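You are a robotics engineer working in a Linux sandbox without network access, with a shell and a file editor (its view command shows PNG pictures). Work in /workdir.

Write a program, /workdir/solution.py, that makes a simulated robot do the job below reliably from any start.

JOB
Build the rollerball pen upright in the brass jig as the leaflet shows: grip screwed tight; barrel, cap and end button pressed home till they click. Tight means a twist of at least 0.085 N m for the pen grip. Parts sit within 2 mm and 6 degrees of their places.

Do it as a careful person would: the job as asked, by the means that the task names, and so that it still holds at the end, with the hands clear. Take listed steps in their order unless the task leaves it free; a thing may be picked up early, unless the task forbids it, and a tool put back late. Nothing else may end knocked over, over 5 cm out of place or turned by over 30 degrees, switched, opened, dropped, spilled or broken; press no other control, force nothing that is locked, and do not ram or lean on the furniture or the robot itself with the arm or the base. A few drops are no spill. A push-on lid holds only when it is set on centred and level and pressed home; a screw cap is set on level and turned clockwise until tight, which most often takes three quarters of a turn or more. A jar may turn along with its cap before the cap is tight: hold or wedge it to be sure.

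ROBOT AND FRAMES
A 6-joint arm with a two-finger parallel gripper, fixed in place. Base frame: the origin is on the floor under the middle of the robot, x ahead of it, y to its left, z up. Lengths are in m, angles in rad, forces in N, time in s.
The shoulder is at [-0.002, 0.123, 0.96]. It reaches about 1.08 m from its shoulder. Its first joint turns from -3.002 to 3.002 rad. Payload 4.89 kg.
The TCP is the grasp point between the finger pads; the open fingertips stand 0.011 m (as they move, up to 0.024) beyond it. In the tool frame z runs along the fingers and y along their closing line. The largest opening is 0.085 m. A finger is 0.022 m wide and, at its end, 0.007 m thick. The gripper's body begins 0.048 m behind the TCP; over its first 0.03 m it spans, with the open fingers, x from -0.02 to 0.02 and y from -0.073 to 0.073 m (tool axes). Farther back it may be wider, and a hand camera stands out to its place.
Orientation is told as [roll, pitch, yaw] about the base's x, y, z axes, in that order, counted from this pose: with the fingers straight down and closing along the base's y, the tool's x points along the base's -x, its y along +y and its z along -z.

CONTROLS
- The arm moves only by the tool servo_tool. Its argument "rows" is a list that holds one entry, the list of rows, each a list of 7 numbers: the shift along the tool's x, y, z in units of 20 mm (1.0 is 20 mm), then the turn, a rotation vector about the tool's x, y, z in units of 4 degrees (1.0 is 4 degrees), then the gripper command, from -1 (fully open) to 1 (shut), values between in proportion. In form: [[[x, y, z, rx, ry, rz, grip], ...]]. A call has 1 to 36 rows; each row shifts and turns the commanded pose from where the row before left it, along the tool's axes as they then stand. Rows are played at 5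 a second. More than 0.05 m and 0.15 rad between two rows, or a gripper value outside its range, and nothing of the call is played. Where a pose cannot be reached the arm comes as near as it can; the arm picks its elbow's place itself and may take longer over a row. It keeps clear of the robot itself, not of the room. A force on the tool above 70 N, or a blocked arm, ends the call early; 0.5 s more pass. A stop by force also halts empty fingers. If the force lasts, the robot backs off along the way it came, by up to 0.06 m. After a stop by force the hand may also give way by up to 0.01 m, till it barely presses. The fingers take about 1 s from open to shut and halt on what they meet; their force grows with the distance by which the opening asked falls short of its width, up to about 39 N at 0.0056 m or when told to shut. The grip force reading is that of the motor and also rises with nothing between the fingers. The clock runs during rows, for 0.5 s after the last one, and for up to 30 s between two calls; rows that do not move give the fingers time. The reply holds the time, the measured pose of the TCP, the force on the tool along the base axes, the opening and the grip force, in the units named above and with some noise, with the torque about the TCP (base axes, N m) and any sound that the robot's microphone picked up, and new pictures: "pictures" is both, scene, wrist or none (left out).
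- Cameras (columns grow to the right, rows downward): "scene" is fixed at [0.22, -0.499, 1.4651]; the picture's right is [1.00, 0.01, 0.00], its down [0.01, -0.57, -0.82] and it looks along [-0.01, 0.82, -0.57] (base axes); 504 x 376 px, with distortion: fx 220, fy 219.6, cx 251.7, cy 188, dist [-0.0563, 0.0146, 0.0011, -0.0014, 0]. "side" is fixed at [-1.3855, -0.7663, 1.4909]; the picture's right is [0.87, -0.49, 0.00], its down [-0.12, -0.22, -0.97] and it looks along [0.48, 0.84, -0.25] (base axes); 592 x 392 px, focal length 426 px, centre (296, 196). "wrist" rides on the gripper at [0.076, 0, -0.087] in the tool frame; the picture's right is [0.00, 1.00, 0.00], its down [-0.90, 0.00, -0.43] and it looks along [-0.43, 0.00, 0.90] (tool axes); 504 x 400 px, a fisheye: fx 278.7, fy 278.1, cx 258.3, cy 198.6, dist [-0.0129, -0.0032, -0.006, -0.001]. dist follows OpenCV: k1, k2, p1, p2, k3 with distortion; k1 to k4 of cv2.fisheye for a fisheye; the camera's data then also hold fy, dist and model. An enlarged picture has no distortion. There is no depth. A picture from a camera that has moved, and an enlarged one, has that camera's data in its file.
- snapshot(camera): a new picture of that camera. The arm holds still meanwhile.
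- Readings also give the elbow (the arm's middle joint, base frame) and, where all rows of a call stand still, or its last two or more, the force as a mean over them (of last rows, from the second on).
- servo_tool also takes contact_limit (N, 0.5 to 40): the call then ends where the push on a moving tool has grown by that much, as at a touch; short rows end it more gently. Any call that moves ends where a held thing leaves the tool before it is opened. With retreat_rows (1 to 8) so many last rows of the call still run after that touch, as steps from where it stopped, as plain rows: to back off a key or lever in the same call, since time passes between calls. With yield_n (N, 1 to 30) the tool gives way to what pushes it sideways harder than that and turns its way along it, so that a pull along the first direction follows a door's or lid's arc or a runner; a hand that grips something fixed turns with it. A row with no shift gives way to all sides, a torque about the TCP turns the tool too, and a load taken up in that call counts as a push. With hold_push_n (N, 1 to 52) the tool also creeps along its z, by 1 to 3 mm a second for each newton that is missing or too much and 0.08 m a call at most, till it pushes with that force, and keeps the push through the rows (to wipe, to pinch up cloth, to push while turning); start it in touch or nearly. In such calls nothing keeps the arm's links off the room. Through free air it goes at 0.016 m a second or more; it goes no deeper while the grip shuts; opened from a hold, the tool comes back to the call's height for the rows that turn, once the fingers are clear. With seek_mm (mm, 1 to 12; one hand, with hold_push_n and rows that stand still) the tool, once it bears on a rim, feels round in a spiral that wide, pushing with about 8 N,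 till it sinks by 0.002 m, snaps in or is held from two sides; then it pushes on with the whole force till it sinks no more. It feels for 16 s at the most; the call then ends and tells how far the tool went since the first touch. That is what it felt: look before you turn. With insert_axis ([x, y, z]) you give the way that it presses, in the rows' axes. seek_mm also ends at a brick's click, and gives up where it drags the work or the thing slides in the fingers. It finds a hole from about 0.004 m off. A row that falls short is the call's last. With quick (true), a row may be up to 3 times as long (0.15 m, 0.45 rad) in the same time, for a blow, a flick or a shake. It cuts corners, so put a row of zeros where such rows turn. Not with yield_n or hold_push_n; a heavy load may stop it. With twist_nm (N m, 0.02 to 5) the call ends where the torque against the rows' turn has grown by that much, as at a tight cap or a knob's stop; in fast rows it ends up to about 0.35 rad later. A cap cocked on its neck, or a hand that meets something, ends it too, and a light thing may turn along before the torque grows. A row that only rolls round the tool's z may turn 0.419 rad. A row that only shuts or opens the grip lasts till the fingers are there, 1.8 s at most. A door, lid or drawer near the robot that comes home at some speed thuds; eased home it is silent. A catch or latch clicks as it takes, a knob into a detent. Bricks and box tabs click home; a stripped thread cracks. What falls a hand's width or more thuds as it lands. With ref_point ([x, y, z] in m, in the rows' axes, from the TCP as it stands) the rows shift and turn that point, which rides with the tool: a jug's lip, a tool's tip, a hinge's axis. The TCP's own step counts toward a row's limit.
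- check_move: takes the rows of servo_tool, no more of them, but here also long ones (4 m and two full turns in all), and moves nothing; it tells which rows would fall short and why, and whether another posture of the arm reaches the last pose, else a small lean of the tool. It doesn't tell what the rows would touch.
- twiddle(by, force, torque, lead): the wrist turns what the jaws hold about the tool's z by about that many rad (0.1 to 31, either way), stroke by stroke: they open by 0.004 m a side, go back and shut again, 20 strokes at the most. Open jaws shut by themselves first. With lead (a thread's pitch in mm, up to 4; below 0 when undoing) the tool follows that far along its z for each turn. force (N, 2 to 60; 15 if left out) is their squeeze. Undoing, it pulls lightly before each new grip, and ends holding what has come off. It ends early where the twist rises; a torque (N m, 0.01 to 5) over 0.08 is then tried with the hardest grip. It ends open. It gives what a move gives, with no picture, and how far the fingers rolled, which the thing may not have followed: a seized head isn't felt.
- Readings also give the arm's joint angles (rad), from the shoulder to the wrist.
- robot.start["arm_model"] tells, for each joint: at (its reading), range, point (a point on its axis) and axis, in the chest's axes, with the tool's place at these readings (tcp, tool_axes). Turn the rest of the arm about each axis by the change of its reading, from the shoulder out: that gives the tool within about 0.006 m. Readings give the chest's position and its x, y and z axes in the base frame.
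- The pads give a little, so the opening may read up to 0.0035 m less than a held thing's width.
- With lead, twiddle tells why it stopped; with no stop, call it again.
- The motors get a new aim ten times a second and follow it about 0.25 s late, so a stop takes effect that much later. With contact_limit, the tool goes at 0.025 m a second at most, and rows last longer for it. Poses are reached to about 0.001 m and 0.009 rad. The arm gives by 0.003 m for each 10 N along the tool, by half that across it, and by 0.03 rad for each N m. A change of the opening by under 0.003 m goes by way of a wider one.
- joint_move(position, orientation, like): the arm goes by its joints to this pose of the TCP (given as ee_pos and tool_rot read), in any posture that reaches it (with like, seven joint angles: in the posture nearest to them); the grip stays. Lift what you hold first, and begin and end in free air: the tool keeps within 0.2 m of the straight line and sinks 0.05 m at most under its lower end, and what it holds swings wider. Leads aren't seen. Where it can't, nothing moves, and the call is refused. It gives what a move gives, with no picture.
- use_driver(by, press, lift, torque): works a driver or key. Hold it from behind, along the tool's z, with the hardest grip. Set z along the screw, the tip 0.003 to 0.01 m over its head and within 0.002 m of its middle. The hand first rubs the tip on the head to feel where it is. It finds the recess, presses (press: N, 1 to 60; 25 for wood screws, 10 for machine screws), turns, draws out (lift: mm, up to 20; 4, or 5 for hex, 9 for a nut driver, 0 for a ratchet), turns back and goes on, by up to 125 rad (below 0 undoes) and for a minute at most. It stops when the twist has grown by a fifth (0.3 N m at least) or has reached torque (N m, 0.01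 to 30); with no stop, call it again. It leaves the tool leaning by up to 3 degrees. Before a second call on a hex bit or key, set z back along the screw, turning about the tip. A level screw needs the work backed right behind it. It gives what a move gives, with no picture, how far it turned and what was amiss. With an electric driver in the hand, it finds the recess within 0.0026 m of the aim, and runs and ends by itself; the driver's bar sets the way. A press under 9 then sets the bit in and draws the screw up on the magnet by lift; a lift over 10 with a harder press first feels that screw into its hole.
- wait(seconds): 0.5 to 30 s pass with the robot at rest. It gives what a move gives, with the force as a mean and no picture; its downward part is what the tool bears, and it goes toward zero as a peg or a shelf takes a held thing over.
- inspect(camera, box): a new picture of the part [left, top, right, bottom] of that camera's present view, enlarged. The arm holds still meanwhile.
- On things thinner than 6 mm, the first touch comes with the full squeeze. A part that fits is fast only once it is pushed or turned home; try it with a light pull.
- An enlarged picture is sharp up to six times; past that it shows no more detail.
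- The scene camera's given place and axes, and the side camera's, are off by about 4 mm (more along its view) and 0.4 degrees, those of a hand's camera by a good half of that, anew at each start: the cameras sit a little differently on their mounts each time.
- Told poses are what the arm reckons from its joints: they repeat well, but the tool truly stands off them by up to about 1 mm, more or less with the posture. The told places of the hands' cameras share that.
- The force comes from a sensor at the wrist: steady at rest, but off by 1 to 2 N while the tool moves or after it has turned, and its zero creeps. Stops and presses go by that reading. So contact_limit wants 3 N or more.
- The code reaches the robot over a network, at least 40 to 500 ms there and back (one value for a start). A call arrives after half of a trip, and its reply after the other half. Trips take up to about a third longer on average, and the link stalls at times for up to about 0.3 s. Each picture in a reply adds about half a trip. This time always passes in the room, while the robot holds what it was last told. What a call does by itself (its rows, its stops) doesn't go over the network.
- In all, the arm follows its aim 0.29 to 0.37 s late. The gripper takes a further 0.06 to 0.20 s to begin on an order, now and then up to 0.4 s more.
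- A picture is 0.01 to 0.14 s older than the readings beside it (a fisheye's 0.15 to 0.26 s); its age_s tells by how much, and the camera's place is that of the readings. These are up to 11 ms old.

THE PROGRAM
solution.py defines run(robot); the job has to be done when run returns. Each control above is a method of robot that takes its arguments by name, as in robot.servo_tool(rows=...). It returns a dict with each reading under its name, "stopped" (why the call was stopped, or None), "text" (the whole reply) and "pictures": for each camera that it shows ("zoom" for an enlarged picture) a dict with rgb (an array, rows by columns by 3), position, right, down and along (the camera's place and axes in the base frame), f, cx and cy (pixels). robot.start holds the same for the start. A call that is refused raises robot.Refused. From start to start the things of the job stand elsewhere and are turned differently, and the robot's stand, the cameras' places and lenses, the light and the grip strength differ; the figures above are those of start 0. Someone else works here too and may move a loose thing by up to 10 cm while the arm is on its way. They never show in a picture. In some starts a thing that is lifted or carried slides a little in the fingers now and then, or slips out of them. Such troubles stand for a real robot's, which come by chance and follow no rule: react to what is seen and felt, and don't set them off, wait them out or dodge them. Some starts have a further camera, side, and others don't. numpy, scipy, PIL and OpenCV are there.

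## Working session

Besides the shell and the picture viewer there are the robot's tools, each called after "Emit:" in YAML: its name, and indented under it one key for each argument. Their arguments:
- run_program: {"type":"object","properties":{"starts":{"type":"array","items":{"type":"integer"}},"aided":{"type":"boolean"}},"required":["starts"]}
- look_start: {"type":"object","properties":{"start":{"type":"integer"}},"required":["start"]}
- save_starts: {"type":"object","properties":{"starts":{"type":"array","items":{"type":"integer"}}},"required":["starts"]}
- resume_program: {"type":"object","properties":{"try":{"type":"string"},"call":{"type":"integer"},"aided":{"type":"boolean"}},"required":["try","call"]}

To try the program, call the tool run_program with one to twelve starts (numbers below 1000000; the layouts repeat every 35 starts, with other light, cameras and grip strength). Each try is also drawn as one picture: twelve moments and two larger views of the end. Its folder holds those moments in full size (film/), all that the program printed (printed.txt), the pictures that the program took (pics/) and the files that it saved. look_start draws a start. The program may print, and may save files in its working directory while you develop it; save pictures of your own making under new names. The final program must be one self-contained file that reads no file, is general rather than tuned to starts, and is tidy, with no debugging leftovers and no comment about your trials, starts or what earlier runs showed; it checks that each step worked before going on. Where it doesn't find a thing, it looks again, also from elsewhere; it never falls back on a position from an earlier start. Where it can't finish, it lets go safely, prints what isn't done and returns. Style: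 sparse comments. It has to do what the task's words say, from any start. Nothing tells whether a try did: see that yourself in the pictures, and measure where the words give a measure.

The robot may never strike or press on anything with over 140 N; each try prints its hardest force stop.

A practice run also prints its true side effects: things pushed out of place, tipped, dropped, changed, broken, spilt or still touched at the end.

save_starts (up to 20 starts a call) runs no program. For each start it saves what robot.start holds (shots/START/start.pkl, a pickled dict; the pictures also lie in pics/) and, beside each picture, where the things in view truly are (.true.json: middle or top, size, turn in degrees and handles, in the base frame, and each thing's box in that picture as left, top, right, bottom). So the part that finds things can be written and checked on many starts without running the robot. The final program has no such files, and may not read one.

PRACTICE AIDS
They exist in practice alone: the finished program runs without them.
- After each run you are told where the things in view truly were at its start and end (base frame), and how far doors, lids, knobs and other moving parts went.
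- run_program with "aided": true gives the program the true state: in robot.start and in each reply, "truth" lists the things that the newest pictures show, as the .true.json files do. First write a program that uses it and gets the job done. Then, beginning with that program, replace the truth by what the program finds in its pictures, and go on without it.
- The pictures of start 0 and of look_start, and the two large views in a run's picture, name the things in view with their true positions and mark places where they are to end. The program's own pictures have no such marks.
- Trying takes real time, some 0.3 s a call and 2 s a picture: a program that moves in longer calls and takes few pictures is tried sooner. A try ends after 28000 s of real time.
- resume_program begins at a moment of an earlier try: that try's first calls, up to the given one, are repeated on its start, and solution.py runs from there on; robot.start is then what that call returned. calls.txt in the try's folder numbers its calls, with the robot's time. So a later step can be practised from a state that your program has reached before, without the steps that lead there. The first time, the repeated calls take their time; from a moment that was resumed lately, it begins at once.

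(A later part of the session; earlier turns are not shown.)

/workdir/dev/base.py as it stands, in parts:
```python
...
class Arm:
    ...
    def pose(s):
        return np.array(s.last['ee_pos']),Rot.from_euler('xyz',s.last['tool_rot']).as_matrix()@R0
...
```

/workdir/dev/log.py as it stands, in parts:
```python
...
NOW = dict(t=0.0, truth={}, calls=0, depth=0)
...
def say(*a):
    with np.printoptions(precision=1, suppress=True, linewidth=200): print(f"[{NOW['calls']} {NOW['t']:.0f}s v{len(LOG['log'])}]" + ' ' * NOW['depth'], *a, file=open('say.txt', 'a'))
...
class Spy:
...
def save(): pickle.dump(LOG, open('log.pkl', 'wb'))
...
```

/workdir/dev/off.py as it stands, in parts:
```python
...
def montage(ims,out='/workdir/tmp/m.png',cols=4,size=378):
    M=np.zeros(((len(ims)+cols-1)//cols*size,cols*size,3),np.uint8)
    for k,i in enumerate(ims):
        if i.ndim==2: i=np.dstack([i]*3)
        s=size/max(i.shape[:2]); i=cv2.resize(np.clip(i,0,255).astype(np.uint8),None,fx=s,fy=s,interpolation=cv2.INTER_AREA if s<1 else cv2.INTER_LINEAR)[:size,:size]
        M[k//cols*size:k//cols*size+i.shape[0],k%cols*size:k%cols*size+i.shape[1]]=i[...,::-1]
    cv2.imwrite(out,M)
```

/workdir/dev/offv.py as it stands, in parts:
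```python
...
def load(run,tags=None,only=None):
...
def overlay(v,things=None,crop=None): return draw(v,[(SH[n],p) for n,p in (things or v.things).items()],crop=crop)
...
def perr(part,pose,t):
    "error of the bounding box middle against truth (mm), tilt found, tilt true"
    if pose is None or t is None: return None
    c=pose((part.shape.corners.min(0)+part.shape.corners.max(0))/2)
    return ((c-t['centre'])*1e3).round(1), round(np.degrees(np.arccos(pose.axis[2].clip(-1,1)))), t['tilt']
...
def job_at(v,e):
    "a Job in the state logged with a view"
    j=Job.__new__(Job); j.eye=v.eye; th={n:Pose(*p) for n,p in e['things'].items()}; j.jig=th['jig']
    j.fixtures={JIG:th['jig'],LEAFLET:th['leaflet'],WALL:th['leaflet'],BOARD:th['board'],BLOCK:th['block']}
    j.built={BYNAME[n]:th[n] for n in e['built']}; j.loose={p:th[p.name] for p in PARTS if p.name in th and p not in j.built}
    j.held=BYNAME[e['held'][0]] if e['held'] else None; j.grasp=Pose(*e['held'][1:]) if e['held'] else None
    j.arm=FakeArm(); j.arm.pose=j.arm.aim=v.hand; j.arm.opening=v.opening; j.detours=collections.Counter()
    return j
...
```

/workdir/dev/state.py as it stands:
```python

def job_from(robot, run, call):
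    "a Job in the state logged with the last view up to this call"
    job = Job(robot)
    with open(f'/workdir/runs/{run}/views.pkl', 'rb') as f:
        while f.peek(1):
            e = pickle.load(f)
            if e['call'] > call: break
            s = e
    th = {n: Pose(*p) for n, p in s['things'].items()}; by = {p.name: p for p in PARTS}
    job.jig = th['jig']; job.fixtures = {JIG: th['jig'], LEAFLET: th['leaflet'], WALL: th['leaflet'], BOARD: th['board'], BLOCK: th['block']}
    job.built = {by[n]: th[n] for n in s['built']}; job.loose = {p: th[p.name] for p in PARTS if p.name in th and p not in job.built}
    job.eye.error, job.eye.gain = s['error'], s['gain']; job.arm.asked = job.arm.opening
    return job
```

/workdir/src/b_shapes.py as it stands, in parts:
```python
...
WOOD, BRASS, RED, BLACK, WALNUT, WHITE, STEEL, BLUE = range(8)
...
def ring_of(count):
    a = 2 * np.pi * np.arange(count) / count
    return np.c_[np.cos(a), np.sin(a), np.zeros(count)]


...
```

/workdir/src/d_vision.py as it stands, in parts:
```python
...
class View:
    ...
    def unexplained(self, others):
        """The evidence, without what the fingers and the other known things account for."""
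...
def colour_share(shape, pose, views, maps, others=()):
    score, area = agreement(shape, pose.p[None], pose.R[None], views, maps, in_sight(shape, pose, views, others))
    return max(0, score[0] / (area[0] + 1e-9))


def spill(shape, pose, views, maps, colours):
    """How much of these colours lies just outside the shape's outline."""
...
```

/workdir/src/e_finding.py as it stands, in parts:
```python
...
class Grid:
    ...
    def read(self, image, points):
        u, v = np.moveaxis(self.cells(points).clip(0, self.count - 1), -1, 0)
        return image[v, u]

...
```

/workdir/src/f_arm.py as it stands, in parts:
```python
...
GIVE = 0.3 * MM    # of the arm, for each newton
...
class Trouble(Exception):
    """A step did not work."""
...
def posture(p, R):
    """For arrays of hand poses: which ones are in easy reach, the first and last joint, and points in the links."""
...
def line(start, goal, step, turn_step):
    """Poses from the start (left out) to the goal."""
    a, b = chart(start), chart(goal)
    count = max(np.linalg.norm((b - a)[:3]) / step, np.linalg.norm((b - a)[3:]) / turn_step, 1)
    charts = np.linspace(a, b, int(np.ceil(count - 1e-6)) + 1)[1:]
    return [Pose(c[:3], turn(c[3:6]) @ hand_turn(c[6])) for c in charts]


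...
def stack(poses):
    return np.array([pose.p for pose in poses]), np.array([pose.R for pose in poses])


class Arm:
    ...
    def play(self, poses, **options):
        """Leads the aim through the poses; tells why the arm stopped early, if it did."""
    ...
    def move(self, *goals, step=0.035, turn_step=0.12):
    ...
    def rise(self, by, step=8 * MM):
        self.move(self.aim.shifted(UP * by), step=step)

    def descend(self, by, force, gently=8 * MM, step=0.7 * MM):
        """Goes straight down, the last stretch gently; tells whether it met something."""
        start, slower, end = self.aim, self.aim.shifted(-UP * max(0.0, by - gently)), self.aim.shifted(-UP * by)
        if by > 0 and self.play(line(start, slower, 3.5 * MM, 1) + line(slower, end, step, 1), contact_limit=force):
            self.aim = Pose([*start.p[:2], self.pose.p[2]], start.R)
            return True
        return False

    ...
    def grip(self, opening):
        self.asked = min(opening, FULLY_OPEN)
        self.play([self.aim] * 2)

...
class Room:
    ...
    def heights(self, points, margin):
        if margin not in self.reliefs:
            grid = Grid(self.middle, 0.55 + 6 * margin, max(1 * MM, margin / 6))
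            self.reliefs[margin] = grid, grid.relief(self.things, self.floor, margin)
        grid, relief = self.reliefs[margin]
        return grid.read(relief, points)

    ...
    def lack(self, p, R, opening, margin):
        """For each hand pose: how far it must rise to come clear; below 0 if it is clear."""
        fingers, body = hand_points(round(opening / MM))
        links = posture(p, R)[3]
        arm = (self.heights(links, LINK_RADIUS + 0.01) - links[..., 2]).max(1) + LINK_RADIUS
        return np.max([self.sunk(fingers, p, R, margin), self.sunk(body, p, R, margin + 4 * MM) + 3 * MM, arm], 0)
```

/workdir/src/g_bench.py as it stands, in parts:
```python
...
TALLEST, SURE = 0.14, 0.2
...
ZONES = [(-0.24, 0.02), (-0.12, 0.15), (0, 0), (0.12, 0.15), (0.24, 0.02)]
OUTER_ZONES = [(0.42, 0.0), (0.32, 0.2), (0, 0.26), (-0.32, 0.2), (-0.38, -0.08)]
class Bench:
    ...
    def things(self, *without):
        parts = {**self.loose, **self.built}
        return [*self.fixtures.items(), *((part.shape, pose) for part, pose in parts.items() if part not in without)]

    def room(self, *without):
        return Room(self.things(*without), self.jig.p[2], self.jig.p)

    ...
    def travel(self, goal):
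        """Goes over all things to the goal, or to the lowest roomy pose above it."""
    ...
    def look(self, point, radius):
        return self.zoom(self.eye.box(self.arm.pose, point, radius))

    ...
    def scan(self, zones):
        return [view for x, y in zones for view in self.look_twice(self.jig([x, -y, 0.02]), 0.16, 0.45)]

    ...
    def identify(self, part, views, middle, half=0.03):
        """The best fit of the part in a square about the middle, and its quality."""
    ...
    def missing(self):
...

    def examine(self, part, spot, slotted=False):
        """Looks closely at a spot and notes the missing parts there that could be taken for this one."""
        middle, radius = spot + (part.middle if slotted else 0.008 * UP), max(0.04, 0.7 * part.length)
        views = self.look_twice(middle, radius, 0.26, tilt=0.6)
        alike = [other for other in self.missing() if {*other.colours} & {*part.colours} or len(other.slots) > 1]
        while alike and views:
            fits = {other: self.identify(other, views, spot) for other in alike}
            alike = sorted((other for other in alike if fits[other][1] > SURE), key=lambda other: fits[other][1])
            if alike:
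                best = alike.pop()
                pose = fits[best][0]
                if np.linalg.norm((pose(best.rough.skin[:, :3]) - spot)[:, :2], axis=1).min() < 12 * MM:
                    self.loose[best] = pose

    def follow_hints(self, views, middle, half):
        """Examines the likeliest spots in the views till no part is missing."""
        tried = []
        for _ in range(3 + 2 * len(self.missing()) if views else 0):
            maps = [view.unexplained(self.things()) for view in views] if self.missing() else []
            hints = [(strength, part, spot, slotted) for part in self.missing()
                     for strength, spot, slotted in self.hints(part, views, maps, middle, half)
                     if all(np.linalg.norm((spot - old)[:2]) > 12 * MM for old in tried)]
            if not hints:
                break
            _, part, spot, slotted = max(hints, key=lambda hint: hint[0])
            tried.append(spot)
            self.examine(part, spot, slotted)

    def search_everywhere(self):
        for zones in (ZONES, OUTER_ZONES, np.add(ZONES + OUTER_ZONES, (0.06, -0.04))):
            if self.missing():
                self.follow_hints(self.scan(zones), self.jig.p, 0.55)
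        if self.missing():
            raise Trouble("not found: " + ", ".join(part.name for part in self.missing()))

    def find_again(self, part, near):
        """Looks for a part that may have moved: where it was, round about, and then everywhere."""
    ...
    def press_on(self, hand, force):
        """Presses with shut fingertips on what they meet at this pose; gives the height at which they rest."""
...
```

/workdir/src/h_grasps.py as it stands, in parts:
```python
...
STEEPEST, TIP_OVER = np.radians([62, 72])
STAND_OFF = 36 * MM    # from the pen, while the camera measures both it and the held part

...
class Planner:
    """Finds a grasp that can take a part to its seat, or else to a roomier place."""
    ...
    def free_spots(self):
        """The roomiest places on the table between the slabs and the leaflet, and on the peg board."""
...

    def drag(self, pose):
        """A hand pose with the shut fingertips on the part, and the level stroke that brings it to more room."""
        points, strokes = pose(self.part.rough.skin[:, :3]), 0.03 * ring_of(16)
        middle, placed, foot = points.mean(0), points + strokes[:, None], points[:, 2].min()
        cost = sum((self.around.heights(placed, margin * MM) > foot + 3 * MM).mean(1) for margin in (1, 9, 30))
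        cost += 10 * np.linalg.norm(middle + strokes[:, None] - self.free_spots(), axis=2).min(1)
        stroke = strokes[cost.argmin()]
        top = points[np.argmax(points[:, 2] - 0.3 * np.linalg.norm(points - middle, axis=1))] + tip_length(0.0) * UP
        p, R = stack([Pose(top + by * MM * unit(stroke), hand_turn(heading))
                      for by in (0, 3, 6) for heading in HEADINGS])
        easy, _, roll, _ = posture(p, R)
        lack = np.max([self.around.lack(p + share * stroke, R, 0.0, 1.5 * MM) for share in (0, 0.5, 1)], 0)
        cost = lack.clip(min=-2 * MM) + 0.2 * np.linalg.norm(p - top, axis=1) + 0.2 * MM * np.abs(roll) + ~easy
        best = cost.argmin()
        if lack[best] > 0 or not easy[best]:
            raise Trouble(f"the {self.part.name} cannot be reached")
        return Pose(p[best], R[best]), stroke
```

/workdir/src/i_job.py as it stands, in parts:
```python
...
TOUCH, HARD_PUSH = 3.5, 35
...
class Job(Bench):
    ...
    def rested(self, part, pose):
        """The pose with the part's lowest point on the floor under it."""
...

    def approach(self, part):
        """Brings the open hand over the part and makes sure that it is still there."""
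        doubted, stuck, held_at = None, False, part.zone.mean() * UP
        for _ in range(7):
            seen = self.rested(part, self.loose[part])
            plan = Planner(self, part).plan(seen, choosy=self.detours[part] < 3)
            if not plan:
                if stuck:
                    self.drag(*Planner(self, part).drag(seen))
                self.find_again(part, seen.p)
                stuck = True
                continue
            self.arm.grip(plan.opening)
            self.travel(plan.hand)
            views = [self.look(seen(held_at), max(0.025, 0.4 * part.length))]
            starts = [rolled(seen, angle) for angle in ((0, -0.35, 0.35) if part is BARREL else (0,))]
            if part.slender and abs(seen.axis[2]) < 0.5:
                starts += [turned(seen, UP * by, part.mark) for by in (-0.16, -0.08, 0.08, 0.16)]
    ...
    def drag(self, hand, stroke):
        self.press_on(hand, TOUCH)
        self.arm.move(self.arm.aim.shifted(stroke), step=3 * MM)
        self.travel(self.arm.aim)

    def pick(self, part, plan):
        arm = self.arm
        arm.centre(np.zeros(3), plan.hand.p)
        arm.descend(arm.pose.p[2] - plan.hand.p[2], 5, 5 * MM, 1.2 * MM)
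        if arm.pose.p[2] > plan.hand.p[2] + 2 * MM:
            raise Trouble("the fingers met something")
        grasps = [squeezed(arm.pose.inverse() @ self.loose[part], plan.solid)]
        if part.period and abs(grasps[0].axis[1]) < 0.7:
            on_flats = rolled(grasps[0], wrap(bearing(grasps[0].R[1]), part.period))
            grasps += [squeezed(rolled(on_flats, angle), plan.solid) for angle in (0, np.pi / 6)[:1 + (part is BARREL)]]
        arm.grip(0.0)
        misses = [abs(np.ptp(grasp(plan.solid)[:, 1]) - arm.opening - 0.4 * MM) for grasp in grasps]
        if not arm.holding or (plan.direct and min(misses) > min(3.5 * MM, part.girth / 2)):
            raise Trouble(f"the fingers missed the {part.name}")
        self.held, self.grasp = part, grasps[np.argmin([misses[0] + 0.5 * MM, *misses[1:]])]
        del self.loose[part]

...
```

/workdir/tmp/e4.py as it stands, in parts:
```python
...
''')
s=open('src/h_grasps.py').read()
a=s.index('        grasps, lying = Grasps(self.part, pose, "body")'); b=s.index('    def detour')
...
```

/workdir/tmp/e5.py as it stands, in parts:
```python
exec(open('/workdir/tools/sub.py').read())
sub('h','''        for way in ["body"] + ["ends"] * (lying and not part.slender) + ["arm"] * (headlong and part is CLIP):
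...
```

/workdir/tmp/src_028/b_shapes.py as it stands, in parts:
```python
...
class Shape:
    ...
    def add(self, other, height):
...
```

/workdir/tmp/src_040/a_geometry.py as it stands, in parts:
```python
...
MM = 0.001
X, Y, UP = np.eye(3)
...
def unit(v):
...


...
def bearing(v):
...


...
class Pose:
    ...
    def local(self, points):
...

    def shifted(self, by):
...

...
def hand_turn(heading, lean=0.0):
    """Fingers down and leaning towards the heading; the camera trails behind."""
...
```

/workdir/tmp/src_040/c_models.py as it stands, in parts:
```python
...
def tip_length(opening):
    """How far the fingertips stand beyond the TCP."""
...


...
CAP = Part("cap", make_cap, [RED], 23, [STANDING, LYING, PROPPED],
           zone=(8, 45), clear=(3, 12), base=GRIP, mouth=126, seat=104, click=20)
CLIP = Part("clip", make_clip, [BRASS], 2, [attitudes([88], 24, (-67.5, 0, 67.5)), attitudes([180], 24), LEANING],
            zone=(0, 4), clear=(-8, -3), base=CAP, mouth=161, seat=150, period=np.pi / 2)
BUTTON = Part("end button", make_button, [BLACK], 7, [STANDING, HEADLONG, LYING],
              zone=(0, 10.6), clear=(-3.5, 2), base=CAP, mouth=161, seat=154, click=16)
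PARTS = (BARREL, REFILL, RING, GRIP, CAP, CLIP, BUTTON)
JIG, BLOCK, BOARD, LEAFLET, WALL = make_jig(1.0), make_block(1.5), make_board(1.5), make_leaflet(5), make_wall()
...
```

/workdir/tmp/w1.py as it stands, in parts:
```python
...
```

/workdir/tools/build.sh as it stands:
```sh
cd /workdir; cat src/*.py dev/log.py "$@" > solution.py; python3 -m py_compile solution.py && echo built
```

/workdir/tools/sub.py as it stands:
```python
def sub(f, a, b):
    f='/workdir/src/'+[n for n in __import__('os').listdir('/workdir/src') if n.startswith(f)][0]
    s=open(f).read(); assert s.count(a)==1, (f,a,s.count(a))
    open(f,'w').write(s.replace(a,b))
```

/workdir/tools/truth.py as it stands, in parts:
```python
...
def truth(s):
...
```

```bash
cd /workdir; cat > tmp/e6.py <<'EOF'
exec(open('/workdir/tools/sub.py').read())
sub('i','''        self.arm.move(self.arm.aim.shifted(stroke), step=3 * MM)
''','''        pressing = self.arm.aim.shifted(-TOUCH * GIVE * UP)
        self.arm.move(pressing, pressing.shifted(stroke), step=3 * MM)
''')
EOF
python tmp/e6.py; python - <<'EOF'
import pickle
print([(n,c) for n,c,s in pickle.load(open('/workdir/runs/040_start234/log.pkl','rb'))['events']])
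EOF
cat > dev/r42.py <<'EOF'

def run(robot):
    robot = Spy(robot)
    try:
        s = pickle.load(open('/workdir/runs/040_start234/log.pkl', 'rb'))['events'][0]
        job = job_from(robot, '040_start234', s[1]); s = s[2]
        th = {n: Pose(*p) for n, p in s['things'].items()}; job.jig = th['jig']
        job.fixtures = {JIG: th['jig'], LEAFLET: th['leaflet'], WALL: th['leaflet'], BOARD: th['board'], BLOCK: th['block']}
        job.loose = {p: th[p.name] for p in PARTS}; job.eye.error = s['error']
        for part in (CAP, CLIP, BUTTON):
            NOW['part'] = part.name; seen = job.rested(part, job.loose[part])
            try:
                hand, stroke = Planner(job, part).drag(seen)
                job.drag(hand, stroke); job.find_again(part, seen.p)
                say('DRAGGED', part.name, stroke * 1e3, (job.loose[part](part.middle) - seen(part.middle)) * 1e3)
            except Trouble as e: say('RAISED', e)
    except Exception: say(traceback.format_exc()); print(traceback.format_exc()[-300:])
    save()
EOF
bash tools/build.sh dev/state.py dev/r42.py
```

```text
[('barrel', 81), ('refill', 110), ('trim ring', 135), ('grip', 158), ('cap', 203), ('clip', 231), ('end button', 307)]
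built
```

Emit:
resume_program:
  try: "040_start234"
  call: 81
  aided: true

```text
start 234: the program ran to its end; ended at 290 s after 51 calls; force stops 0; side effects: none; picture: runs/042_start234/film.png
truly, at the start (base frame, m): ink refill middle [0.73, 0.402, 0.967], turned -138.0 degrees; pocket clip middle [0.585, 0.253, 0.925], turned 15.0 degrees; pen barrel middle [0.819, 0.482, 0.955], turned -138.0 degrees; pen grip middle [0.628, 0.193, 0.933], turned -77.0 degrees; pen cap middle [0.522, 0.288, 0.909], turned -156.0 degrees; end button middle [0.579, 0.279, 0.925], turned -103.0 degrees; peg board middle [0.596, 0.226, 0.934], turned -154.0 degrees
truly, at the end (base frame, m): ink refill middle [0.73, 0.402, 0.967], turned -138.0 degrees; trim ring middle [0.774, 0.442, 0.94], turned -138.0 degrees; pocket clip middle [0.594, 0.226, 0.937], turned 35.0 degrees; pen barrel middle [0.819, 0.482, 0.955], turned -138.0 degrees; pen grip middle [0.629, 0.193, 0.933], turned -77.0 degrees; pen cap middle [0.522, 0.288, 0.909], turned -155.0 degrees; end button middle [0.55, 0.307, 0.908], turned -117.0 degrees; peg board middle [0.597, 0.226, 0.934], turned -154.0 degrees; pen parts block middle [0.774, 0.442, 0.922], turned -138.0 degrees; top drawer middle [0.76, 0.301, 0.779], slid to 0.0 (shut 0.0, open 0.475); leaflet middle [0.923, 0.208, 1.033], turned -132.0 degrees
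truly, parts that move: top drawer slides from 0 (shut) to 475 (open) mm: 0 at the start, 0 to 0 on the way, 0 at the end; second drawer slides from 0 (shut) to 475 (open) mm: 0 at the start, 0 to 0 on the way, 0 at the end
```

```bash
cd /workdir; cat runs/042_start234/say.txt | cut -c1-170 | head -40
```

```text
[7 197s v0]     descend met 3.5 [0.1, -0.7, 0.7]
[7 197s v0]  press_on 3.5 -0.2
[10 203s v0] drag
[15 214s v2]  examine cap [534.1 262.7 908.6] -> ['cap']
[15 214s v2]  search_everywhere
[15 214s v2] find_again cap err [-0.3  0.6 -1.1] tilt 91/90
[15 214s v2] DRAGGED cap [-11.5  27.7   0. ] [-1.1 -0.3 -0.3]
[21 229s v2]     descend met 3.5 [0.0, -0.2, 1.1]
[21 229s v2]  press_on 3.5 -1.5
[24 234s v2] drag
[29 243s v4]  examine clip [588.9 238.8 926.1] -> ['clip']
[29 243s v4]  search_everywhere
[29 243s v4] find_again clip err [ 0.8  0.8 -0.8] tilt 179/180
[29 243s v4] DRAGGED clip [-11.5 -27.7   0. ] [  3.4 -10.9  -6.9]
[35 258s v4]     descend met 3.5 [0.2, 0.1, 0.6]
[35 258s v4]  press_on 3.5 -0.1
[38 263s v4] drag
[43 274s v6]  examine end button [578.9 279.5 917.5] -> []
[51 290s v10]  examine end button [550.9 307.  906.4] -> ['end button']
[51 290s v10]  search_everywhere
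[51 290s v10] find_again end button err [ 0.6  0.6 -1.3] tilt 90/90
[51 290s v10] DRAGGED end button [11.5 27.7  0. ] [-28.3  28.2 -17.7]
```

```bash
cd /workdir; cat > dev/r43.py <<'EOF'

def run(robot):
    robot = Spy(robot)
    try:
        s = pickle.load(open('/workdir/runs/040_start234/log.pkl', 'rb'))['events'][0]
        job = job_from(robot, '040_start234', s[1]); s = s[2]
        th = {n: Pose(*p) for n, p in s['things'].items()}; job.jig = th['jig']
        job.fixtures = {JIG: th['jig'], LEAFLET: th['leaflet'], WALL: th['leaflet'], BOARD: th['board'], BLOCK: th['block']}
        job.loose = {p: th[p.name] for p in PARTS}; job.eye.error = s['error']; arm = job.arm
        for part in (CAP,):
            NOW['part'] = part.name; seen = job.rested(part, job.loose[part])
            hand, stroke = Planner(job, part).drag(seen)
            say(seen.local(hand.p - tip_length(0.0) * UP) * 1e3, stroke @ seen.R * 1e3, hand.R.T @ stroke * 1e3)
            job.press_on(hand, TOUCH)
            def show(tag):
                job.look(seen(part.middle), 0.05); say(tag, arm.pose.p * 1e3, arm.aim.p * 1e3, NOW['last'].get('contact_force'), NOW['truth']['pen cap']['centre'])
            show('touch'); arm.move(arm.aim.shifted(-TOUCH * GIVE * UP)); show('press')
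            for k in range(3): arm.move(arm.aim.shifted(stroke / 3), step=3 * MM); show('stroke')
    except Exception: say(traceback.format_exc()); print(traceback.format_exc()[-300:])
    save()
EOF
bash tools/build.sh dev/state.py dev/r43.py
```

```text
built
```

Emit:
resume_program:
  try: "040_start234"
  call: 81
  aided: true

```text
start 234: the program ran to its end; ended at 201 s after 14 calls; force stops 0; side effects: pen cap is still touched; picture: runs/043_start234/film.png
truly, at the start (base frame, m): ink refill middle [0.73, 0.402, 0.967], turned -138.0 degrees; pocket clip middle [0.585, 0.253, 0.925], turned 15.0 degrees; pen barrel middle [0.819, 0.482, 0.955], turned -138.0 degrees; pen grip middle [0.628, 0.193, 0.933], turned -77.0 degrees; pen cap middle [0.522, 0.288, 0.909], turned -156.0 degrees; end button middle [0.579, 0.279, 0.925], turned -103.0 degrees; peg board middle [0.596, 0.226, 0.934], turned -154.0 degrees
truly, at the end (base frame, m): ink refill middle [0.73, 0.402, 0.967], turned -138.0 degrees; pocket clip middle [0.585, 0.253, 0.925], turned 15.0 degrees; pen barrel middle [0.819, 0.482, 0.955], turned -138.0 degrees; pen grip middle [0.628, 0.193, 0.933], turned -77.0 degrees; pen cap middle [0.519, 0.295, 0.916], turned 172.0 degrees; peg board middle [0.596, 0.226, 0.934], turned -154.0 degrees; pen parts block middle [0.774, 0.442, 0.922], turned -138.0 degrees; top drawer middle [0.76, 0.301, 0.779], slid to 0.0 (shut 0.0, open 0.475); second drawer middle [0.76, 0.301, 0.635], slid to 0.0 (shut 0.0, open 0.475); leaflet middle [0.923, 0.208, 1.033], turned -132.0 degrees
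truly, parts that move: top drawer slides from 0 (shut) to 475 (open) mm: 0 at the start, 0 to 0 on the way, 0 at the end; second drawer slides from 0 (shut) to 475 (open) mm: 0 at the start, 0 to 0 on the way, 0 at the end
```

```bash
cd /workdir; cat runs/043_start234/say.txt | cut -c1-170 | head -40; python tmp/w1.py 043_start234 1,3,4,5 >/dev/null
```

```text
[1 0s v0] [-8.7  0.  23.7] [-0.4 -0.3 30. ] [ 3.9 29.7  0. ]
[5 194s v0]    descend met 3.5 [-0.6, 0.4, 1.3]
[5 194s v0] press_on 3.5 -0.4
[6 194s v1] touch [525.8 285.1 941.5] [525.8 285.6 941.5] None [0.522, 0.288, 0.909]
[8 196s v2] press [525.8 285.1 941.5] [525.8 285.6 940.5] None [0.522, 0.288, 0.909]
[10 198s v3] stroke [522.  293.2 941.4] [522.  293.2 941.4] None [0.521, 0.288, 0.909]
[12 200s v4] stroke [519.3 303.2 943. ] [519.3 303.2 943. ] None [0.521, 0.292, 0.913]
[14 201s v5] stroke [515.  313.  941.8] [515.5 312.4 943. ] None [0.519, 0.295, 0.916]
```

View /workdir/tmp/m.png

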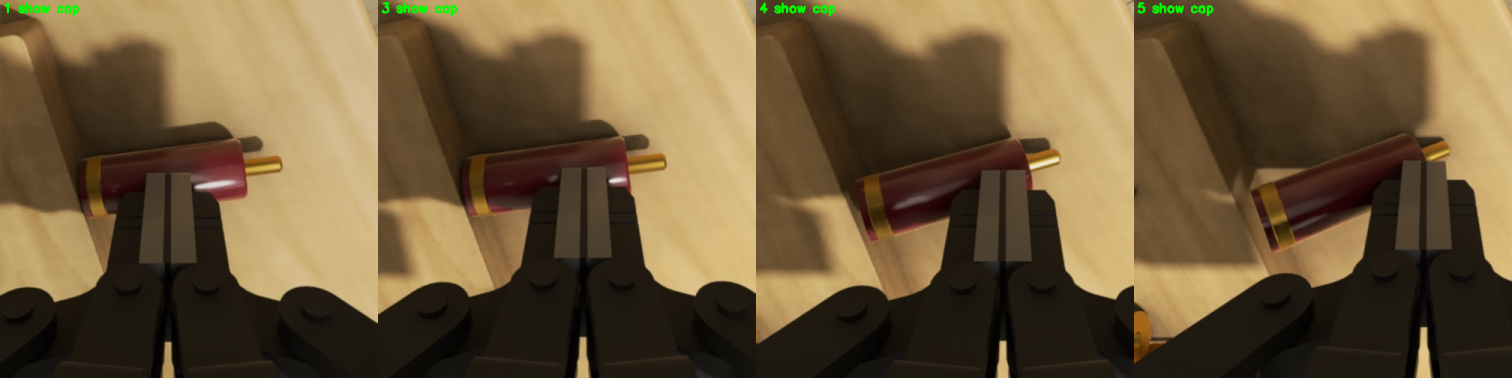

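```bash
cd /workdir; export OMP_NUM_THREADS=1 OPENBLAS_NUM_THREADS=1; cat > tmp/e7.py <<'EOF'
exec(open('/workdir/tools/sub.py').read())
s=open('src/h_grasps.py').read()
a=s.index('    def drag(self, pose)')
s=s[:a]+'''    def nudge(self, pose):
        """A hand pose with the shut fingertips behind the part, and the level stroke that pushes it to more room."""
        points, ways = pose(self.part.rough.skin[:, :3]), ring_of(36)
        middle, foot, placed = points.mean(0), points[:, 2].min(), points + np.arange(1, 5)[:, None, None, None] * NUDGE / 4 * ways[:, None]
        cost = sum((self.around.heights(placed, margin * MM) > foot + 3 * MM).mean((0, 2)) for margin in (0, 9, 30))
        cost += 3 * np.linalg.norm(middle + NUDGE * ways[:, None] - self.free_spots(), axis=2).min(1)
        for way in ways[cost.argsort()]:
            back = np.r_[middle[:2], foot + 2.5 * MM + tip_length(0.0)] + (((points - middle) @ way).min() - 17 * MM) * way
            hands = [Pose(back + by * MM * np.cross(UP, way), hand_turn(bearing(way) + k * np.pi / 2))
                     for by in (0, -5, 5, -10, 10) for k in range(4)]
            (p, R), stroke = stack(hands), (NUDGE + 9 * MM) * way
            clear = [posture(p + share * stroke, R)[0] & (self.around.lack(p + share * stroke, R, 0.0, 1.5 * MM) < 0)
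                     for share in np.linspace(0, 1, 6)]
            for hand in itertools.compress(hands, np.all(clear, 0)):
                return hand, stroke
        raise Trouble(f"the {self.part.name} cannot be reached")
'''
s=s.replace('''        middle, foot, placed = points.mean(0), points[:, 2].min(), points + np.arange(1, 5)[:, None, None, None] * NUDGE / 4 * ways[:, None]
        cost = sum((self.around.heights(placed, margin * MM) > foot + 3 * MM).mean((0, 2)) for margin in (0, 9, 30))
''','''        middle, foot = points.mean(0), points[:, 2].min()
        cost = sum((self.around.heights(points + share * NUDGE * ways[:, None], margin * MM) > foot + 3 * MM).mean(1)
                   for share, margin in ((0.25, 0), (0.5, 0), (1, 0), (1, 9), (1, 30)))
''').replace('''            back = np.r_[middle[:2], foot + 2.5 * MM + tip_length(0.0)] + (((points - middle) @ way).min() - 17 * MM) * way
''','''            back = np.r_[middle[:2], foot + 2.5 * MM + tip_length(0.0)]
            back += (((points - middle) @ way).min() - 17 * MM) * way
''').replace('''STAND_OFF = 36 * MM ''','''NUDGE = 45 * MM
STAND_OFF = 36 * MM ''')
open('src/h_grasps.py','w').write(s)
sub('i','''                    self.drag(*Planner(self, part).drag(seen))
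''','''                    self.nudge(*Planner(self, part).nudge(seen))
''')
s=open('src/i_job.py').read()
a=s.index('    def drag(self'); b=s.index('    def pick(')
s=s[:a]+'''    def nudge(self, hand, stroke):
        arm = self.arm
        arm.grip(0.0)
        self.travel(hand)
        if not arm.descend(arm.pose.p[2] - hand.p[2], TOUCH):
            arm.play(line(arm.aim, arm.aim.shifted(stroke), 3 * MM, 1), contact_limit=TOUCH)
            arm.move(arm.aim.shifted(-3 * MM * unit(stroke)))
        self.travel(arm.aim)

'''+s[b:]
open('src/i_job.py','w').write(s)
EOF
python tmp/e7.py; sed -i "s/'drag', /'nudge', /" dev/log.py; sed -i 's/\.drag(/.nudge(/g' dev/r42.py tmp/p4.py; bash tools/build.sh dev/state.py dev/r42.py
```

```text
built
```

Emit:
resume_program:
  try: "040_start234"
  call: 81
  aided: true

```text
start 234: the program ran to its end; ended at 394 s after 89 calls; force stops 0; side effects: none; picture: runs/044_start234/film.png
truly, at the start (base frame, m): ink refill middle [0.73, 0.402, 0.967], turned -138.0 degrees; pocket clip middle [0.585, 0.253, 0.925], turned 15.0 degrees; pen barrel middle [0.819, 0.482, 0.955], turned -138.0 degrees; pen grip middle [0.628, 0.193, 0.933], turned -77.0 degrees; pen cap middle [0.522, 0.288, 0.909], turned -156.0 degrees; end button middle [0.579, 0.279, 0.925], turned -103.0 degrees; peg board middle [0.596, 0.226, 0.934], turned -154.0 degrees
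truly, at the end (base frame, m): ink refill middle [0.73, 0.402, 0.967], turned -138.0 degrees; pocket clip middle [0.567, 0.229, 0.925], turned 53.0 degrees; pen barrel middle [0.819, 0.482, 0.955], turned -138.0 degrees; pen grip middle [0.628, 0.193, 0.933], turned -77.0 degrees; pen cap middle [0.493, 0.275, 0.909], turned -146.0 degrees; end button middle [0.57, 0.331, 0.908], turned -162.0 degrees; peg board middle [0.596, 0.226, 0.934], turned -154.0 degrees; pen parts block middle [0.774, 0.442, 0.922], turned -138.0 degrees; top drawer middle [0.76, 0.301, 0.779], slid to 0.0 (shut 0.0, open 0.475); leaflet middle [0.923, 0.208, 1.033], turned -132.0 degrees
truly, parts that move: top drawer slides from 0 (shut) to 475 (open) mm: 0 at the start, 0 to 0 on the way, 0 at the end; second drawer slides from 0 (shut) to 475 (open) mm: 0 at the start, 0 to 0 on the way, 0 at the end
```

```bash
cd /workdir; cat runs/044_start234/say.txt | cut -c1-170 | head -40; export OMP_NUM_THREADS=1 OPENBLAS_NUM_THREADS=1; timeout 550 python tmp/p4.py refill,barrel,cap,grip,ring,button,clip,clip:h 2 v
```

```text
[9 209s v0] nudge
[14 221s v2]  examine cap [534.1 262.7 908.6] -> []
[22 240s v6]  examine cap [489.6 279.7 908.2] -> ['cap']
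[22 240s v6]  search_everywhere
[22 240s v6] find_again cap err [-0.1  1.3 -1.1] tilt 90/90
[22 240s v6] DRAGGED cap [-54.   0.   0.] [-29.9 -12.6  -0.4]
[29 259s v6] nudge
[33 266s v8]  examine clip [588.9 238.8 926.1] -> ['clip']
[33 266s v8]  search_everywhere
[33 266s v8] find_again clip err [ 0.8  0.6 -1. ] tilt 87/87
[33 266s v8] DRAGGED clip [ -9.4 -53.2   0. ] [ -8.6 -18.1  -0.9]
[40 284s v8] nudge
[45 295s v10]  examine end button [578.9 279.5 917.5] -> []
[53 314s v14]  examine end button [570.4 331.  906.4] -> []
[57 322s v16]  examine end button [492.4 361.  906.4] -> []
[61 330s v18]  examine end button [493.9 119.5 906.4] -> []
[65 340s v20]  examine end button [418.9 287.5 906.4] -> []
[89 394s v32]   examine end button [570.2 331.1 906.4] -> ['end button']
[89 394s v32]  search_everywhere
[89 394s v32] find_again end button err [ 0.7  0.5 -1. ] tilt 90/90
[89 394s v32] DRAGGED end button [27.  46.8  0. ] [ -8.2  52.  -17.4]
028_start142 ring [-208. -126.    9.] 50
028_start145 grip [ 0. 58.  7.] 97
028_start145 button [-11.  52.   8.] -156
028_start145 clip [-19. -65.   9.] -120
028_start140 barrel [-170. -236.    7.] -80
refill Counter({'detour': 12, 'direct': 2}) tmax 2.3
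    D0.32:0>0 D-0.28:9>9 D-0.84:0>0 D-0.84:0>0 -0.71:-36>54 D0.32:0>0 -0.66:-36>54 D-0.63:0>0 D0.41:0>0 D0.40:0>0 D0.03:0>0 D0.03:0>0 D-0.83:0>0 D-0.83:0>0
barrel Counter({'detour': 13, 'direct': 2, 'fail': 1}) tmax 3.3
    D0.13:0>0 D-0.06:9>9 D-0.05:0>0 D0.29:0>0 0.03:-36>54 D0.07:0>0 D0.07:0>0 D-0.04:0>0 D0.44:0>0 D-0.03:0>0 D-0.03:0>0 D-0.20:0>0 D-0.20:0>0
cap Counter({'direct': 9, 'detour': 5}) tmax 3.9
    0.36:36>-54 0.20:36>-54 0.45:-54>36 0.05:36>-54 0.44:36>-54 D0.25:0>0 0.26:-45>45 0.45:-54>36 D0.18:-9>-9 D0.25:0>0 D0.25:0>0 D0.15:-18>-18 0.10:36>-54 0.02:-36>54
grip Counter({'detour': 11, 'direct': 2, 'fail': 1}) tmax 3.3
    D-0.10:9>9 D-0.10:-9>-9 D-0.10:-9>-9 D-0.10:0>0 D-0.10:9>9 0.15:36>-54 0.15:36>-54 D-0.09:0>0 D-0.08:0>0 D-0.10:0>0 D-0.09:0>0 D-0.08:0>0 D-0.08:-18>-18
ring Counter({'detour': 12, 'fail': 1, 'drag': 1}) tmax 4.5
    D-0.27:18>18 D-0.24:9>9 D-0.27:0>0 D-0.27:0>0 D-0.78:0>0 D-0.26:0>0 D-0.26:0>0 D-0.24:0>0 D-0.24:0>0 D-0.24:0>0 0.00:0>0 D-0.25:0>0 D-0.25:0>0
button Counter({'detour': 8, 'direct': 5, 'fail': 1}) tmax 3.9
    -0.26:36>-54 D-0.51:0>0 D-0.27:0>0 D-0.29:0>0 D-0.27:0>0 D-0.28:0>0 D-0.28:0>0 -0.25:-45>45 -0.14:-54>36 D-0.28:0>0 -0.18:-54>36 D-0.27:0>0 -0.18:36>-54
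clip Counter({'detour': 11, 'direct': 2, 'fail': 1}) tmax 5.4
    D0.08:18>-50 D-0.11:18>-50 D0.09:18>-50 D-0.60:0>0 D-0.67:36>36 D0.09:18>-50 D0.09:27>-41 D0.13:0>0 D-0.68:0>0 D0.11:0>0 0.33:27>-61 D-0.67:0>0 0.13:27>-61
cliph Counter({'detour': 14}) tmax 2.9
    D-0.02:36>-54 D-1.25:-27>-27 D-0.03:45>-45 D-1.25:-27>-27 D-1.25:0>0 D-1.25:18>18 D-1.25:-18>-18 D-1.25:-27>-27 D-0.11:36>-54 D-0.01:36>-54 D-1.25:0>0 D-0.01:-54>36 D-1.25:0>0 D-0.38:36>-54
```

```bash
cd /workdir; export OMP_NUM_THREADS=1 OPENBLAS_NUM_THREADS=1; cat > tmp/q5.py <<'EOF'
exec(open('/workdir/dev/off.py').read()); exec(open('/workdir/dev/offv.py').read())
ims=[]
for idx in ([12,13],[30,31]):
    V,D=load('044_start234',only=idx); e=D['log'][idx[-1]]
    j=job_at(V[-1],e); spot=np.array([570.4,331,906.4])*MM; t=V[-1].truth.get('end button')
    pose,q=j.identify(BUTTON,V,spot); print(q,perr(BUTTON,pose,t),t)
    maps=[v.unexplained(j.things()) for v in V]
    print(colour_share(BUTTON.rough,pose,V,maps,j.things()),spill(BUTTON.shape,pose,V,maps,BUTTON.colours))
    ims+=[overlay(v,{'end button':pose},crop=(spot,.025)) for v in V]+[cv2.resize((m[BLACK]+100)*1.27,(504,504)) for m in [m.astype(float) for m in maps]]
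montage(ims,cols=4)
EOF
python tmp/q5.py
```

```text
0.26004430651333094 (array([ 0.2,  0.5, -0.9]), 90, 90) {'name': 'end button', 'centre': [0.57, 0.331, 0.908], 'size': [0.016, 0.016, 0.014], 'yaw': -162.0, 'tilt': 90, 'foot_top_z': [0.898, 0.918], 'call': 53}
0.6853257439809168 0.046092012998118694
0.2645063877202832 (array([ 0.7,  0.5, -1. ]), 90, 90) {'name': 'end button', 'centre': [0.57, 0.331, 0.908], 'size': [0.016, 0.016, 0.014], 'yaw': -162.0, 'tilt': 90, 'foot_top_z': [0.898, 0.918], 'call': 89}
0.6993628479536125 0.05156118143459915
```

View /workdir/tmp/m.png

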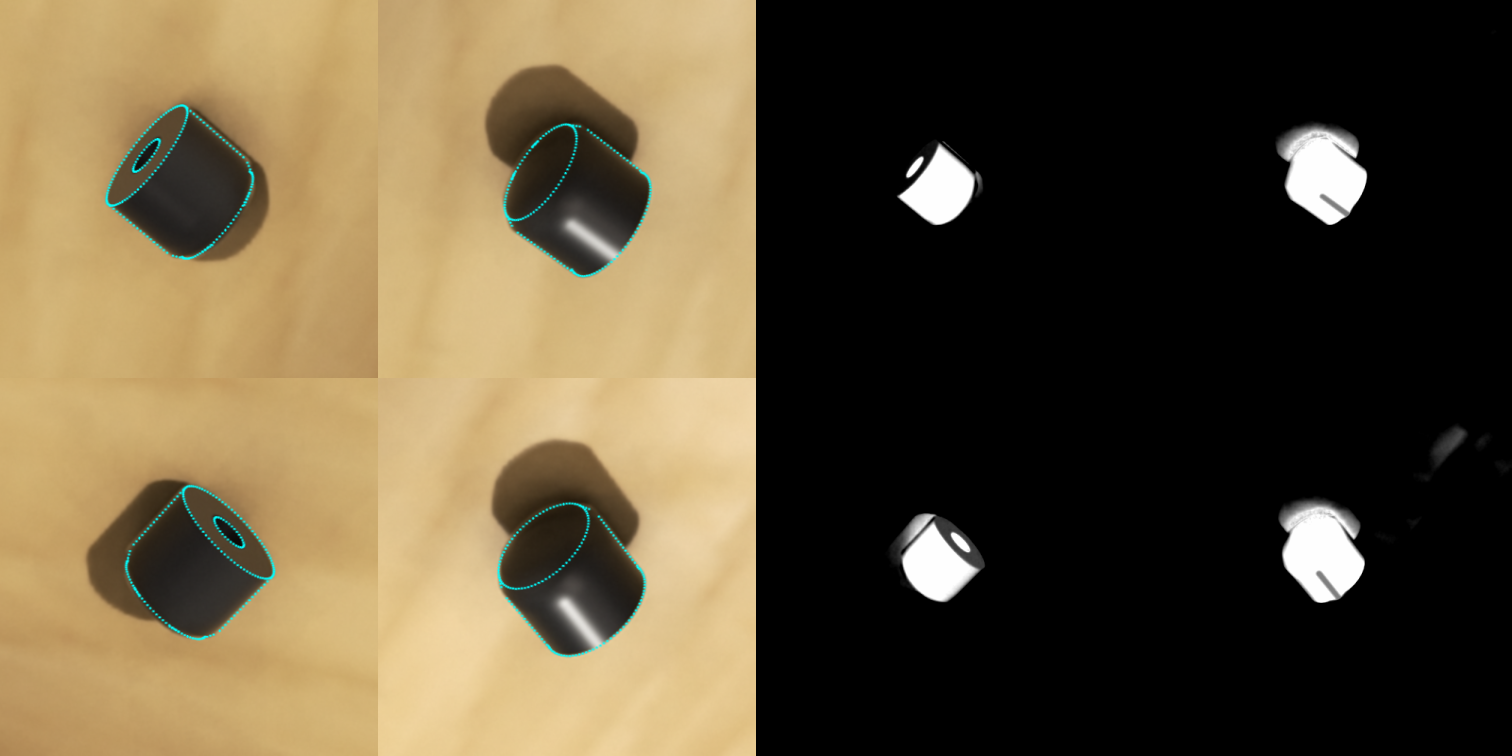

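```bash
cd /workdir; export OMP_NUM_THREADS=1 OPENBLAS_NUM_THREADS=1; cat > tmp/e8.py <<'EOF'
exec(open('/workdir/tools/sub.py').read())
sub('g','''    def examine(self, part, spot, slotted=False):''','''    def examine(self, part, spot, slotted, sure=SURE):''')
sub('g','''if fits[other][1] > SURE), key''','''if fits[other][1] > sure), key''')
sub('g','''    def follow_hints(self, views, middle, half):''','''    def follow_hints(self, views, middle, half, sure=SURE):''')
sub('g','''            self.examine(part, spot, slotted)

''','''            self.examine(part, spot, slotted, sure)

''')
sub('g','''        for zones in (ZONES, OUTER_ZONES, np.add(ZONES + OUTER_ZONES, (0.06, -0.04))):
            if self.missing():
                self.follow_hints(self.scan(zones), self.jig.p, 0.55)
''','''        for zones, sure in ((ZONES, SURE), (OUTER_ZONES, SURE), (np.add(ZONES + OUTER_ZONES, (0.06, -0.04)), 0.6 * SURE)):
            if self.missing():
                self.follow_hints(self.scan(zones), self.jig.p, 0.55, sure)
''')
sub('g','''        for zones, sure in ((ZONES, SURE), (OUTER_ZONES, SURE), (np.add(ZONES + OUTER_ZONES, (0.06, -0.04)), 0.6 * SURE)):
''','''        between = np.add(ZONES + OUTER_ZONES, (0.06, -0.04))
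        for zones, sure in ((ZONES, SURE), (OUTER_ZONES, SURE), (between, 0.6 * SURE)):
''')
EOF
python tmp/e8.py; awk 'length>120{print FILENAME":"FNR": "length}' src/*.py; bash tools/build.sh; cp -r src tmp/src_045; python tools/rep.py 040 2>&1 | cut -c1-200 | head -40
```

```text
built
## 040_start222 (L12) ok [377 921s v100] end cpu 78 blocks {'grip': 1} turns 2
    95 225s v41 barrel: fit fit_grasp q 0.72 moved [ 0.1 -0.4 -2.6] turn [0.6 0.3 0.1]
    237 615s v69 clip: put_down
    292 741s v81 button: fit approach q 0.0 moved [0.2 0.5 0. ] turn [-0. 0. -0.]
    318 804s v88 button: put_down
## 040_start230 (L20) ok [370 1024s v94] end cpu 75 blocks {'grip': 1, 'clip': 1} turns 2
    210 624s v65 cap: fit fit_grasp q 0.19 moved [ 0.3 -0.7 0.1] turn [ 0.3 0.1 -0. ]
    210 624s v65 cap: fit fit_grasp q 0.19 moved [ 0.2 -0.7 0.2] turn [0.5 0. 0. ]
    210 624s v65 cap: fit fit_grasp q 0.19 moved [ 0.1 -0. -0.1] turn [-0. 0.1 0. ]
    240 702s v69 clip: put_down
    296 846s v80 button: fit approach q 0.18 moved [ 0.1 -0.4 0. ] turn [0. 0. 0.9]
    307 872s v80 button: put_down
    341 961s v87 button: press_on 35 -2.2
## 040_start234 (L24) ok [338 785s v89] end cpu 69 blocks {'grip': 1, 'clip': 1} turns 2
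    245 601s v69 clip: put_down
## 040_start238 (L28) FAIL [818 2023s v188] end cpu 118 blocks {'grip': 1} turns 0
    115 282s v45 refill: * servo_tool stopped in row 1: the held thing left the tool; the commanded pose is now the measured one [-0.2, -0.2, 0.1]
    115 282s v45 refill: MOVE RAISED a move ended early (stopped in row 1: the held thing left th goal [ 770.5 -258.8 1136.5] lean 9 roll 4 easy True miss [101. -7.4 -83.1] 4 q [-27. 48.3 0
    246 677s v72 clip: * servo_tool stopped in row 23: the held thing left the tool; the commanded pose is now the measured one [-3.0, -9.3, -6.6]
    246 677s v72 clip: MOVE RAISED a move ended early (stopped in row 23: the held thing left t goal [ 590.1 -177.6 955.6] lean -50 roll 58 easy True miss [-0.4 -4.5 10.7] 64 q [-48.6 13.1 
    246 677s v72 clip: put_down RAISED Trouble('a move ended early (stopped in row 23: the held thing left the tool; the commanded pose is now the measured one)')
    262 712s v78 clip: plan NONE RAISED
    266 720s v80 clip: plan NONE RAISED
    279 748s v82 clip: plan NONE RAISED
    ... 46 more
## 040_start240 (L30) ok [402 1071s v99] end cpu 80 blocks {'ring': 2, 'grip': 2} turns 1
    187 458s v56 grip: put_down
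    246 696s v67 cap: * servo_tool heard: thud stopped in row 17: the held thing left the tool; the commanded pose is now the measured one [-0.1, 0.2, -0.2]
    246 696s v67 cap: MOVE RAISED a move ended early (stopped in row 17: the held thing left t goal [ 768.1 259.1 1105.7] lean 0 roll -3 easy True miss [-0.6 0.4 -0.6] 0 q [10. 36.5 0. 46
    273 776s v74 cap: put_down
    320 888s v82 clip: put_down
## 040_start243 (L33) ok [340 800s v86] end cpu 67 blocks {'grip': 3, 'clip': 1} turns 1
    259 644s v69 clip: put_down
## 040_start246 (L1) ok [360 878s v83] end cpu 63 blocks {'grip': 1, 'clip': 13} turns 0
    300 758s v72 clip: feel_in False
## 040_start247 (L2) ok [309 749s v84] end cpu 68 blocks {'grip': 1} turns 1
    240 620s v70 clip: fit fit_grasp q 0.65 moved [ 0.3 -0.9 3.1] turn [-0.1 -2.5 10.2]
```

```bash
cd /workdir; cat > dev/r45.py <<'EOF'

def run(robot):
    robot = Spy(robot)
    job = job_from(robot, '040_start238', 246); arm = job.arm
    say(robot.start['contact_force'], robot.start['tool_rot'])
    say(robot.wait(seconds=0.6)['contact_force']); job.look(arm.pose.p, 0.08)
    arm.rise(0.04); say(robot.wait(seconds=0.6)['contact_force']); save()
EOF
bash tools/build.sh dev/state.py dev/r45.py; awk '/== clip/{f=1} f' runs/040_start246/say.txt | cut -c1-170 | head -36
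```

```text
built
[230 627s v68] == clip
[230 627s v68]  plan direct 0.67 lean -27 -> 9 open 25.4
[233 634s v69]   fit approach q 0.85 moved [0.1 0.3 0. ] turn [ 0.4 -0.2  0.5] 
[238 644s v69]  picked w 15.9 miss [-0.4 -0.1 -0.7]
[242 653s v70]   fit fit_grasp q 0.53 moved [0.8 0.1 0.3] turn [ 0.  -0.2 22.9] 
[242 653s v70]   fit fit_grasp q 0.69 moved [-0.2 -0.8  2.2] turn [ 2.1 -3.9 22.5] 
[242 653s v70]   fit fit_grasp q 0.78 moved [-0.1 -0.1  0.1] turn [ 0.1 -0.1 -0.3] 
[244 657s v71]   fit fit_grasp q 0.6 moved [ 0.3 -0.3  0. ] turn [-0.  -0.2 -1. ] 
[244 657s v71]   fit fit_grasp q 0.76 moved [-0.8 -0.6  1.7] turn [ 1.4 -4.  -0.6] 
[244 657s v71]   fit fit_grasp q 0.76 moved [-0.2 -0.1  0.2] turn [-0.  -0.2 -0.6] 
[245 657s v72]   pen off [-0.6 -0.1]
[250 670s v72]    descend 36.8 3.5 free foot [ -2.5  -1.9 165.8] F [0.2, -0.7, 0.2]
[253 676s v72]     descend 9.8 3.5 met foot [ -1.1  -0.2 159. ] F [0.5, 0.0, 0.5]
[258 685s v72]     descend 4.9 3.5 met foot [ -0.2  -0.2 158.9] F [-0.3, 0.1, 0.5]
[263 694s v72]     descend 5.1 3.5 met foot [ -0.1  -0.1 158.9] F [0.1, 0.1, 0.7]
[266 699s v72]     descend 5.7 3.5 met foot [ -0.1   0.5 159. ] F [-0.3, 0.1, 0.7]
[269 705s v72]     descend 5.0 3.5 met foot [ -0.5   0.8 159. ] F [-0.2, -0.1, 0.7]
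[274 713s v72]     descend 5.1 3.5 met foot [ -1.1  -0.6 158.9] F [0.2, -0.2, 0.5]
[279 722s v72]     descend 5.3 3.5 met foot [ -1.3   0.8 159.2] F [0.1, 0.2, 0.8]
[284 730s v72]     descend 5.1 3.5 met foot [ -0.1  -0.8 159.1] F [0.0, -0.1, 0.4]
[287 736s v72]     descend 4.9 3.5 met foot [ -2.3  -0.5 158.8] F [-0.1, 0.2, 0.0]
[290 741s v72]     descend 5.1 3.5 met foot [  0.5   0.2 159. ] F [0.8, -0.5, 0.9]
[295 750s v72]     descend 5.2 3.5 met foot [ -1.1  -1.5 158.8] F [0.2, 0.0, 0.7]
[299 757s v72]     descend 5.8 3.5 met foot [ -1.5   0.3 159.1] F [0.1, -0.3, 1.2]
[300 758s v72]  feel_in False
[304 764s v73]   fit fit_grasp q 0.6 moved [-0.5 -0.2 -0.2] turn [ 0.5 -0.4 -1.3] 
[304 764s v73]   fit fit_grasp q 0.76 moved [-0.9 -0.  -0.2] turn [ 1.6 -3.7  0.4] 
[304 764s v73]   fit fit_grasp q 0.8 moved [-0.4 -0.1  0.4] turn [-0.  -0.1  0.4] 
[305 764s v74]   pen off [0.  0.6]
[310 776s v74]    descend 36.7 3.5 free foot [ -1.4  -1.1 164.5] F [-0.3, -0.2, 0.1]
[314 784s v74]     descend 8.9 3.5 met foot [ -0.1   0.3 161.2] F [-0.6, 0.0, 0.6]
[319 793s v74]     descend 7.4 3.5 free foot [  0.5   0.9 155.9] F [-0.7, 0.4, -0.1]
[319 793s v74]  feel_in True
[320 795s v74]     descend 8.7 4.5 met foot [  0.2   0.4 154.8] F [1.0, -0.2, 1.1]
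[327 807s v76]    fit see_on_pen q 0.63 moved [-0.2  0.4  0.9] turn [-0.3  0.3 -1.9] 
[327 807s v76]  on pen 0.9 yaw -2.1
```

Emit:
resume_program:
  try: "040_start238"
  call: 246

```text
start 238: the program ran to its end; ended at 682 s after 5 calls; force stops 0; side effects: none; picture: runs/045_start238/film.png
truly, at the start (base frame, m): ink refill middle [0.876, -0.267, 0.967], turned -146.0 degrees; pocket clip middle [0.581, -0.175, 0.925], turned 56.0 degrees; pen barrel middle [0.976, -0.201, 0.955], turned -146.0 degrees; pen grip middle [0.754, -0.215, 0.927], turned -110.0 degrees; pen cap middle [0.773, -0.138, 0.928], turned -94.0 degrees; end button middle [0.605, -0.118, 0.925], turned -56.0 degrees; leaflet middle [0.698, -0.452, 1.033], turned -179.0 degrees; peg board middle [0.608, -0.153, 0.934], turned -162.0 degrees
truly, at the end (base frame, m): ink refill middle [0.745, -0.24, 0.977], turned -134.0 degrees; pocket clip middle [0.578, -0.129, 0.937], turned -174.0 degrees; pen barrel middle [0.745, -0.24, 0.961], turned 175.0 degrees; pen cap middle [0.745, -0.24, 1.033], turned -115.0 degrees; end button middle [0.605, -0.118, 0.925], turned -56.0 degrees; peg board middle [0.608, -0.153, 0.934], turned -162.0 degrees; top drawer middle [0.75, -0.225, 0.779], slid to 0.0 (shut 0.0, open 0.475); leaflet middle [0.698, -0.452, 1.033], turned -179.0 degrees; pen parts block middle [0.926, -0.234, 0.922], turned -146.0 degrees; second drawer middle [0.75, -0.225, 0.635], slid to 0.0 (shut 0.0, open 0.475)
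truly, parts that move: top drawer slides from 0 (shut) to 475 (open) mm: 0 at the start, 0 to 0 on the way, 0 at the end; second drawer slides from 0 (shut) to 475 (open) mm: 0 at the start, 0 to 0 on the way, 0 at the end; third drawer slides from 0 (shut) to 475 (open) mm: 0 at the start, 0 to 0 on the way, 0 at the end
```

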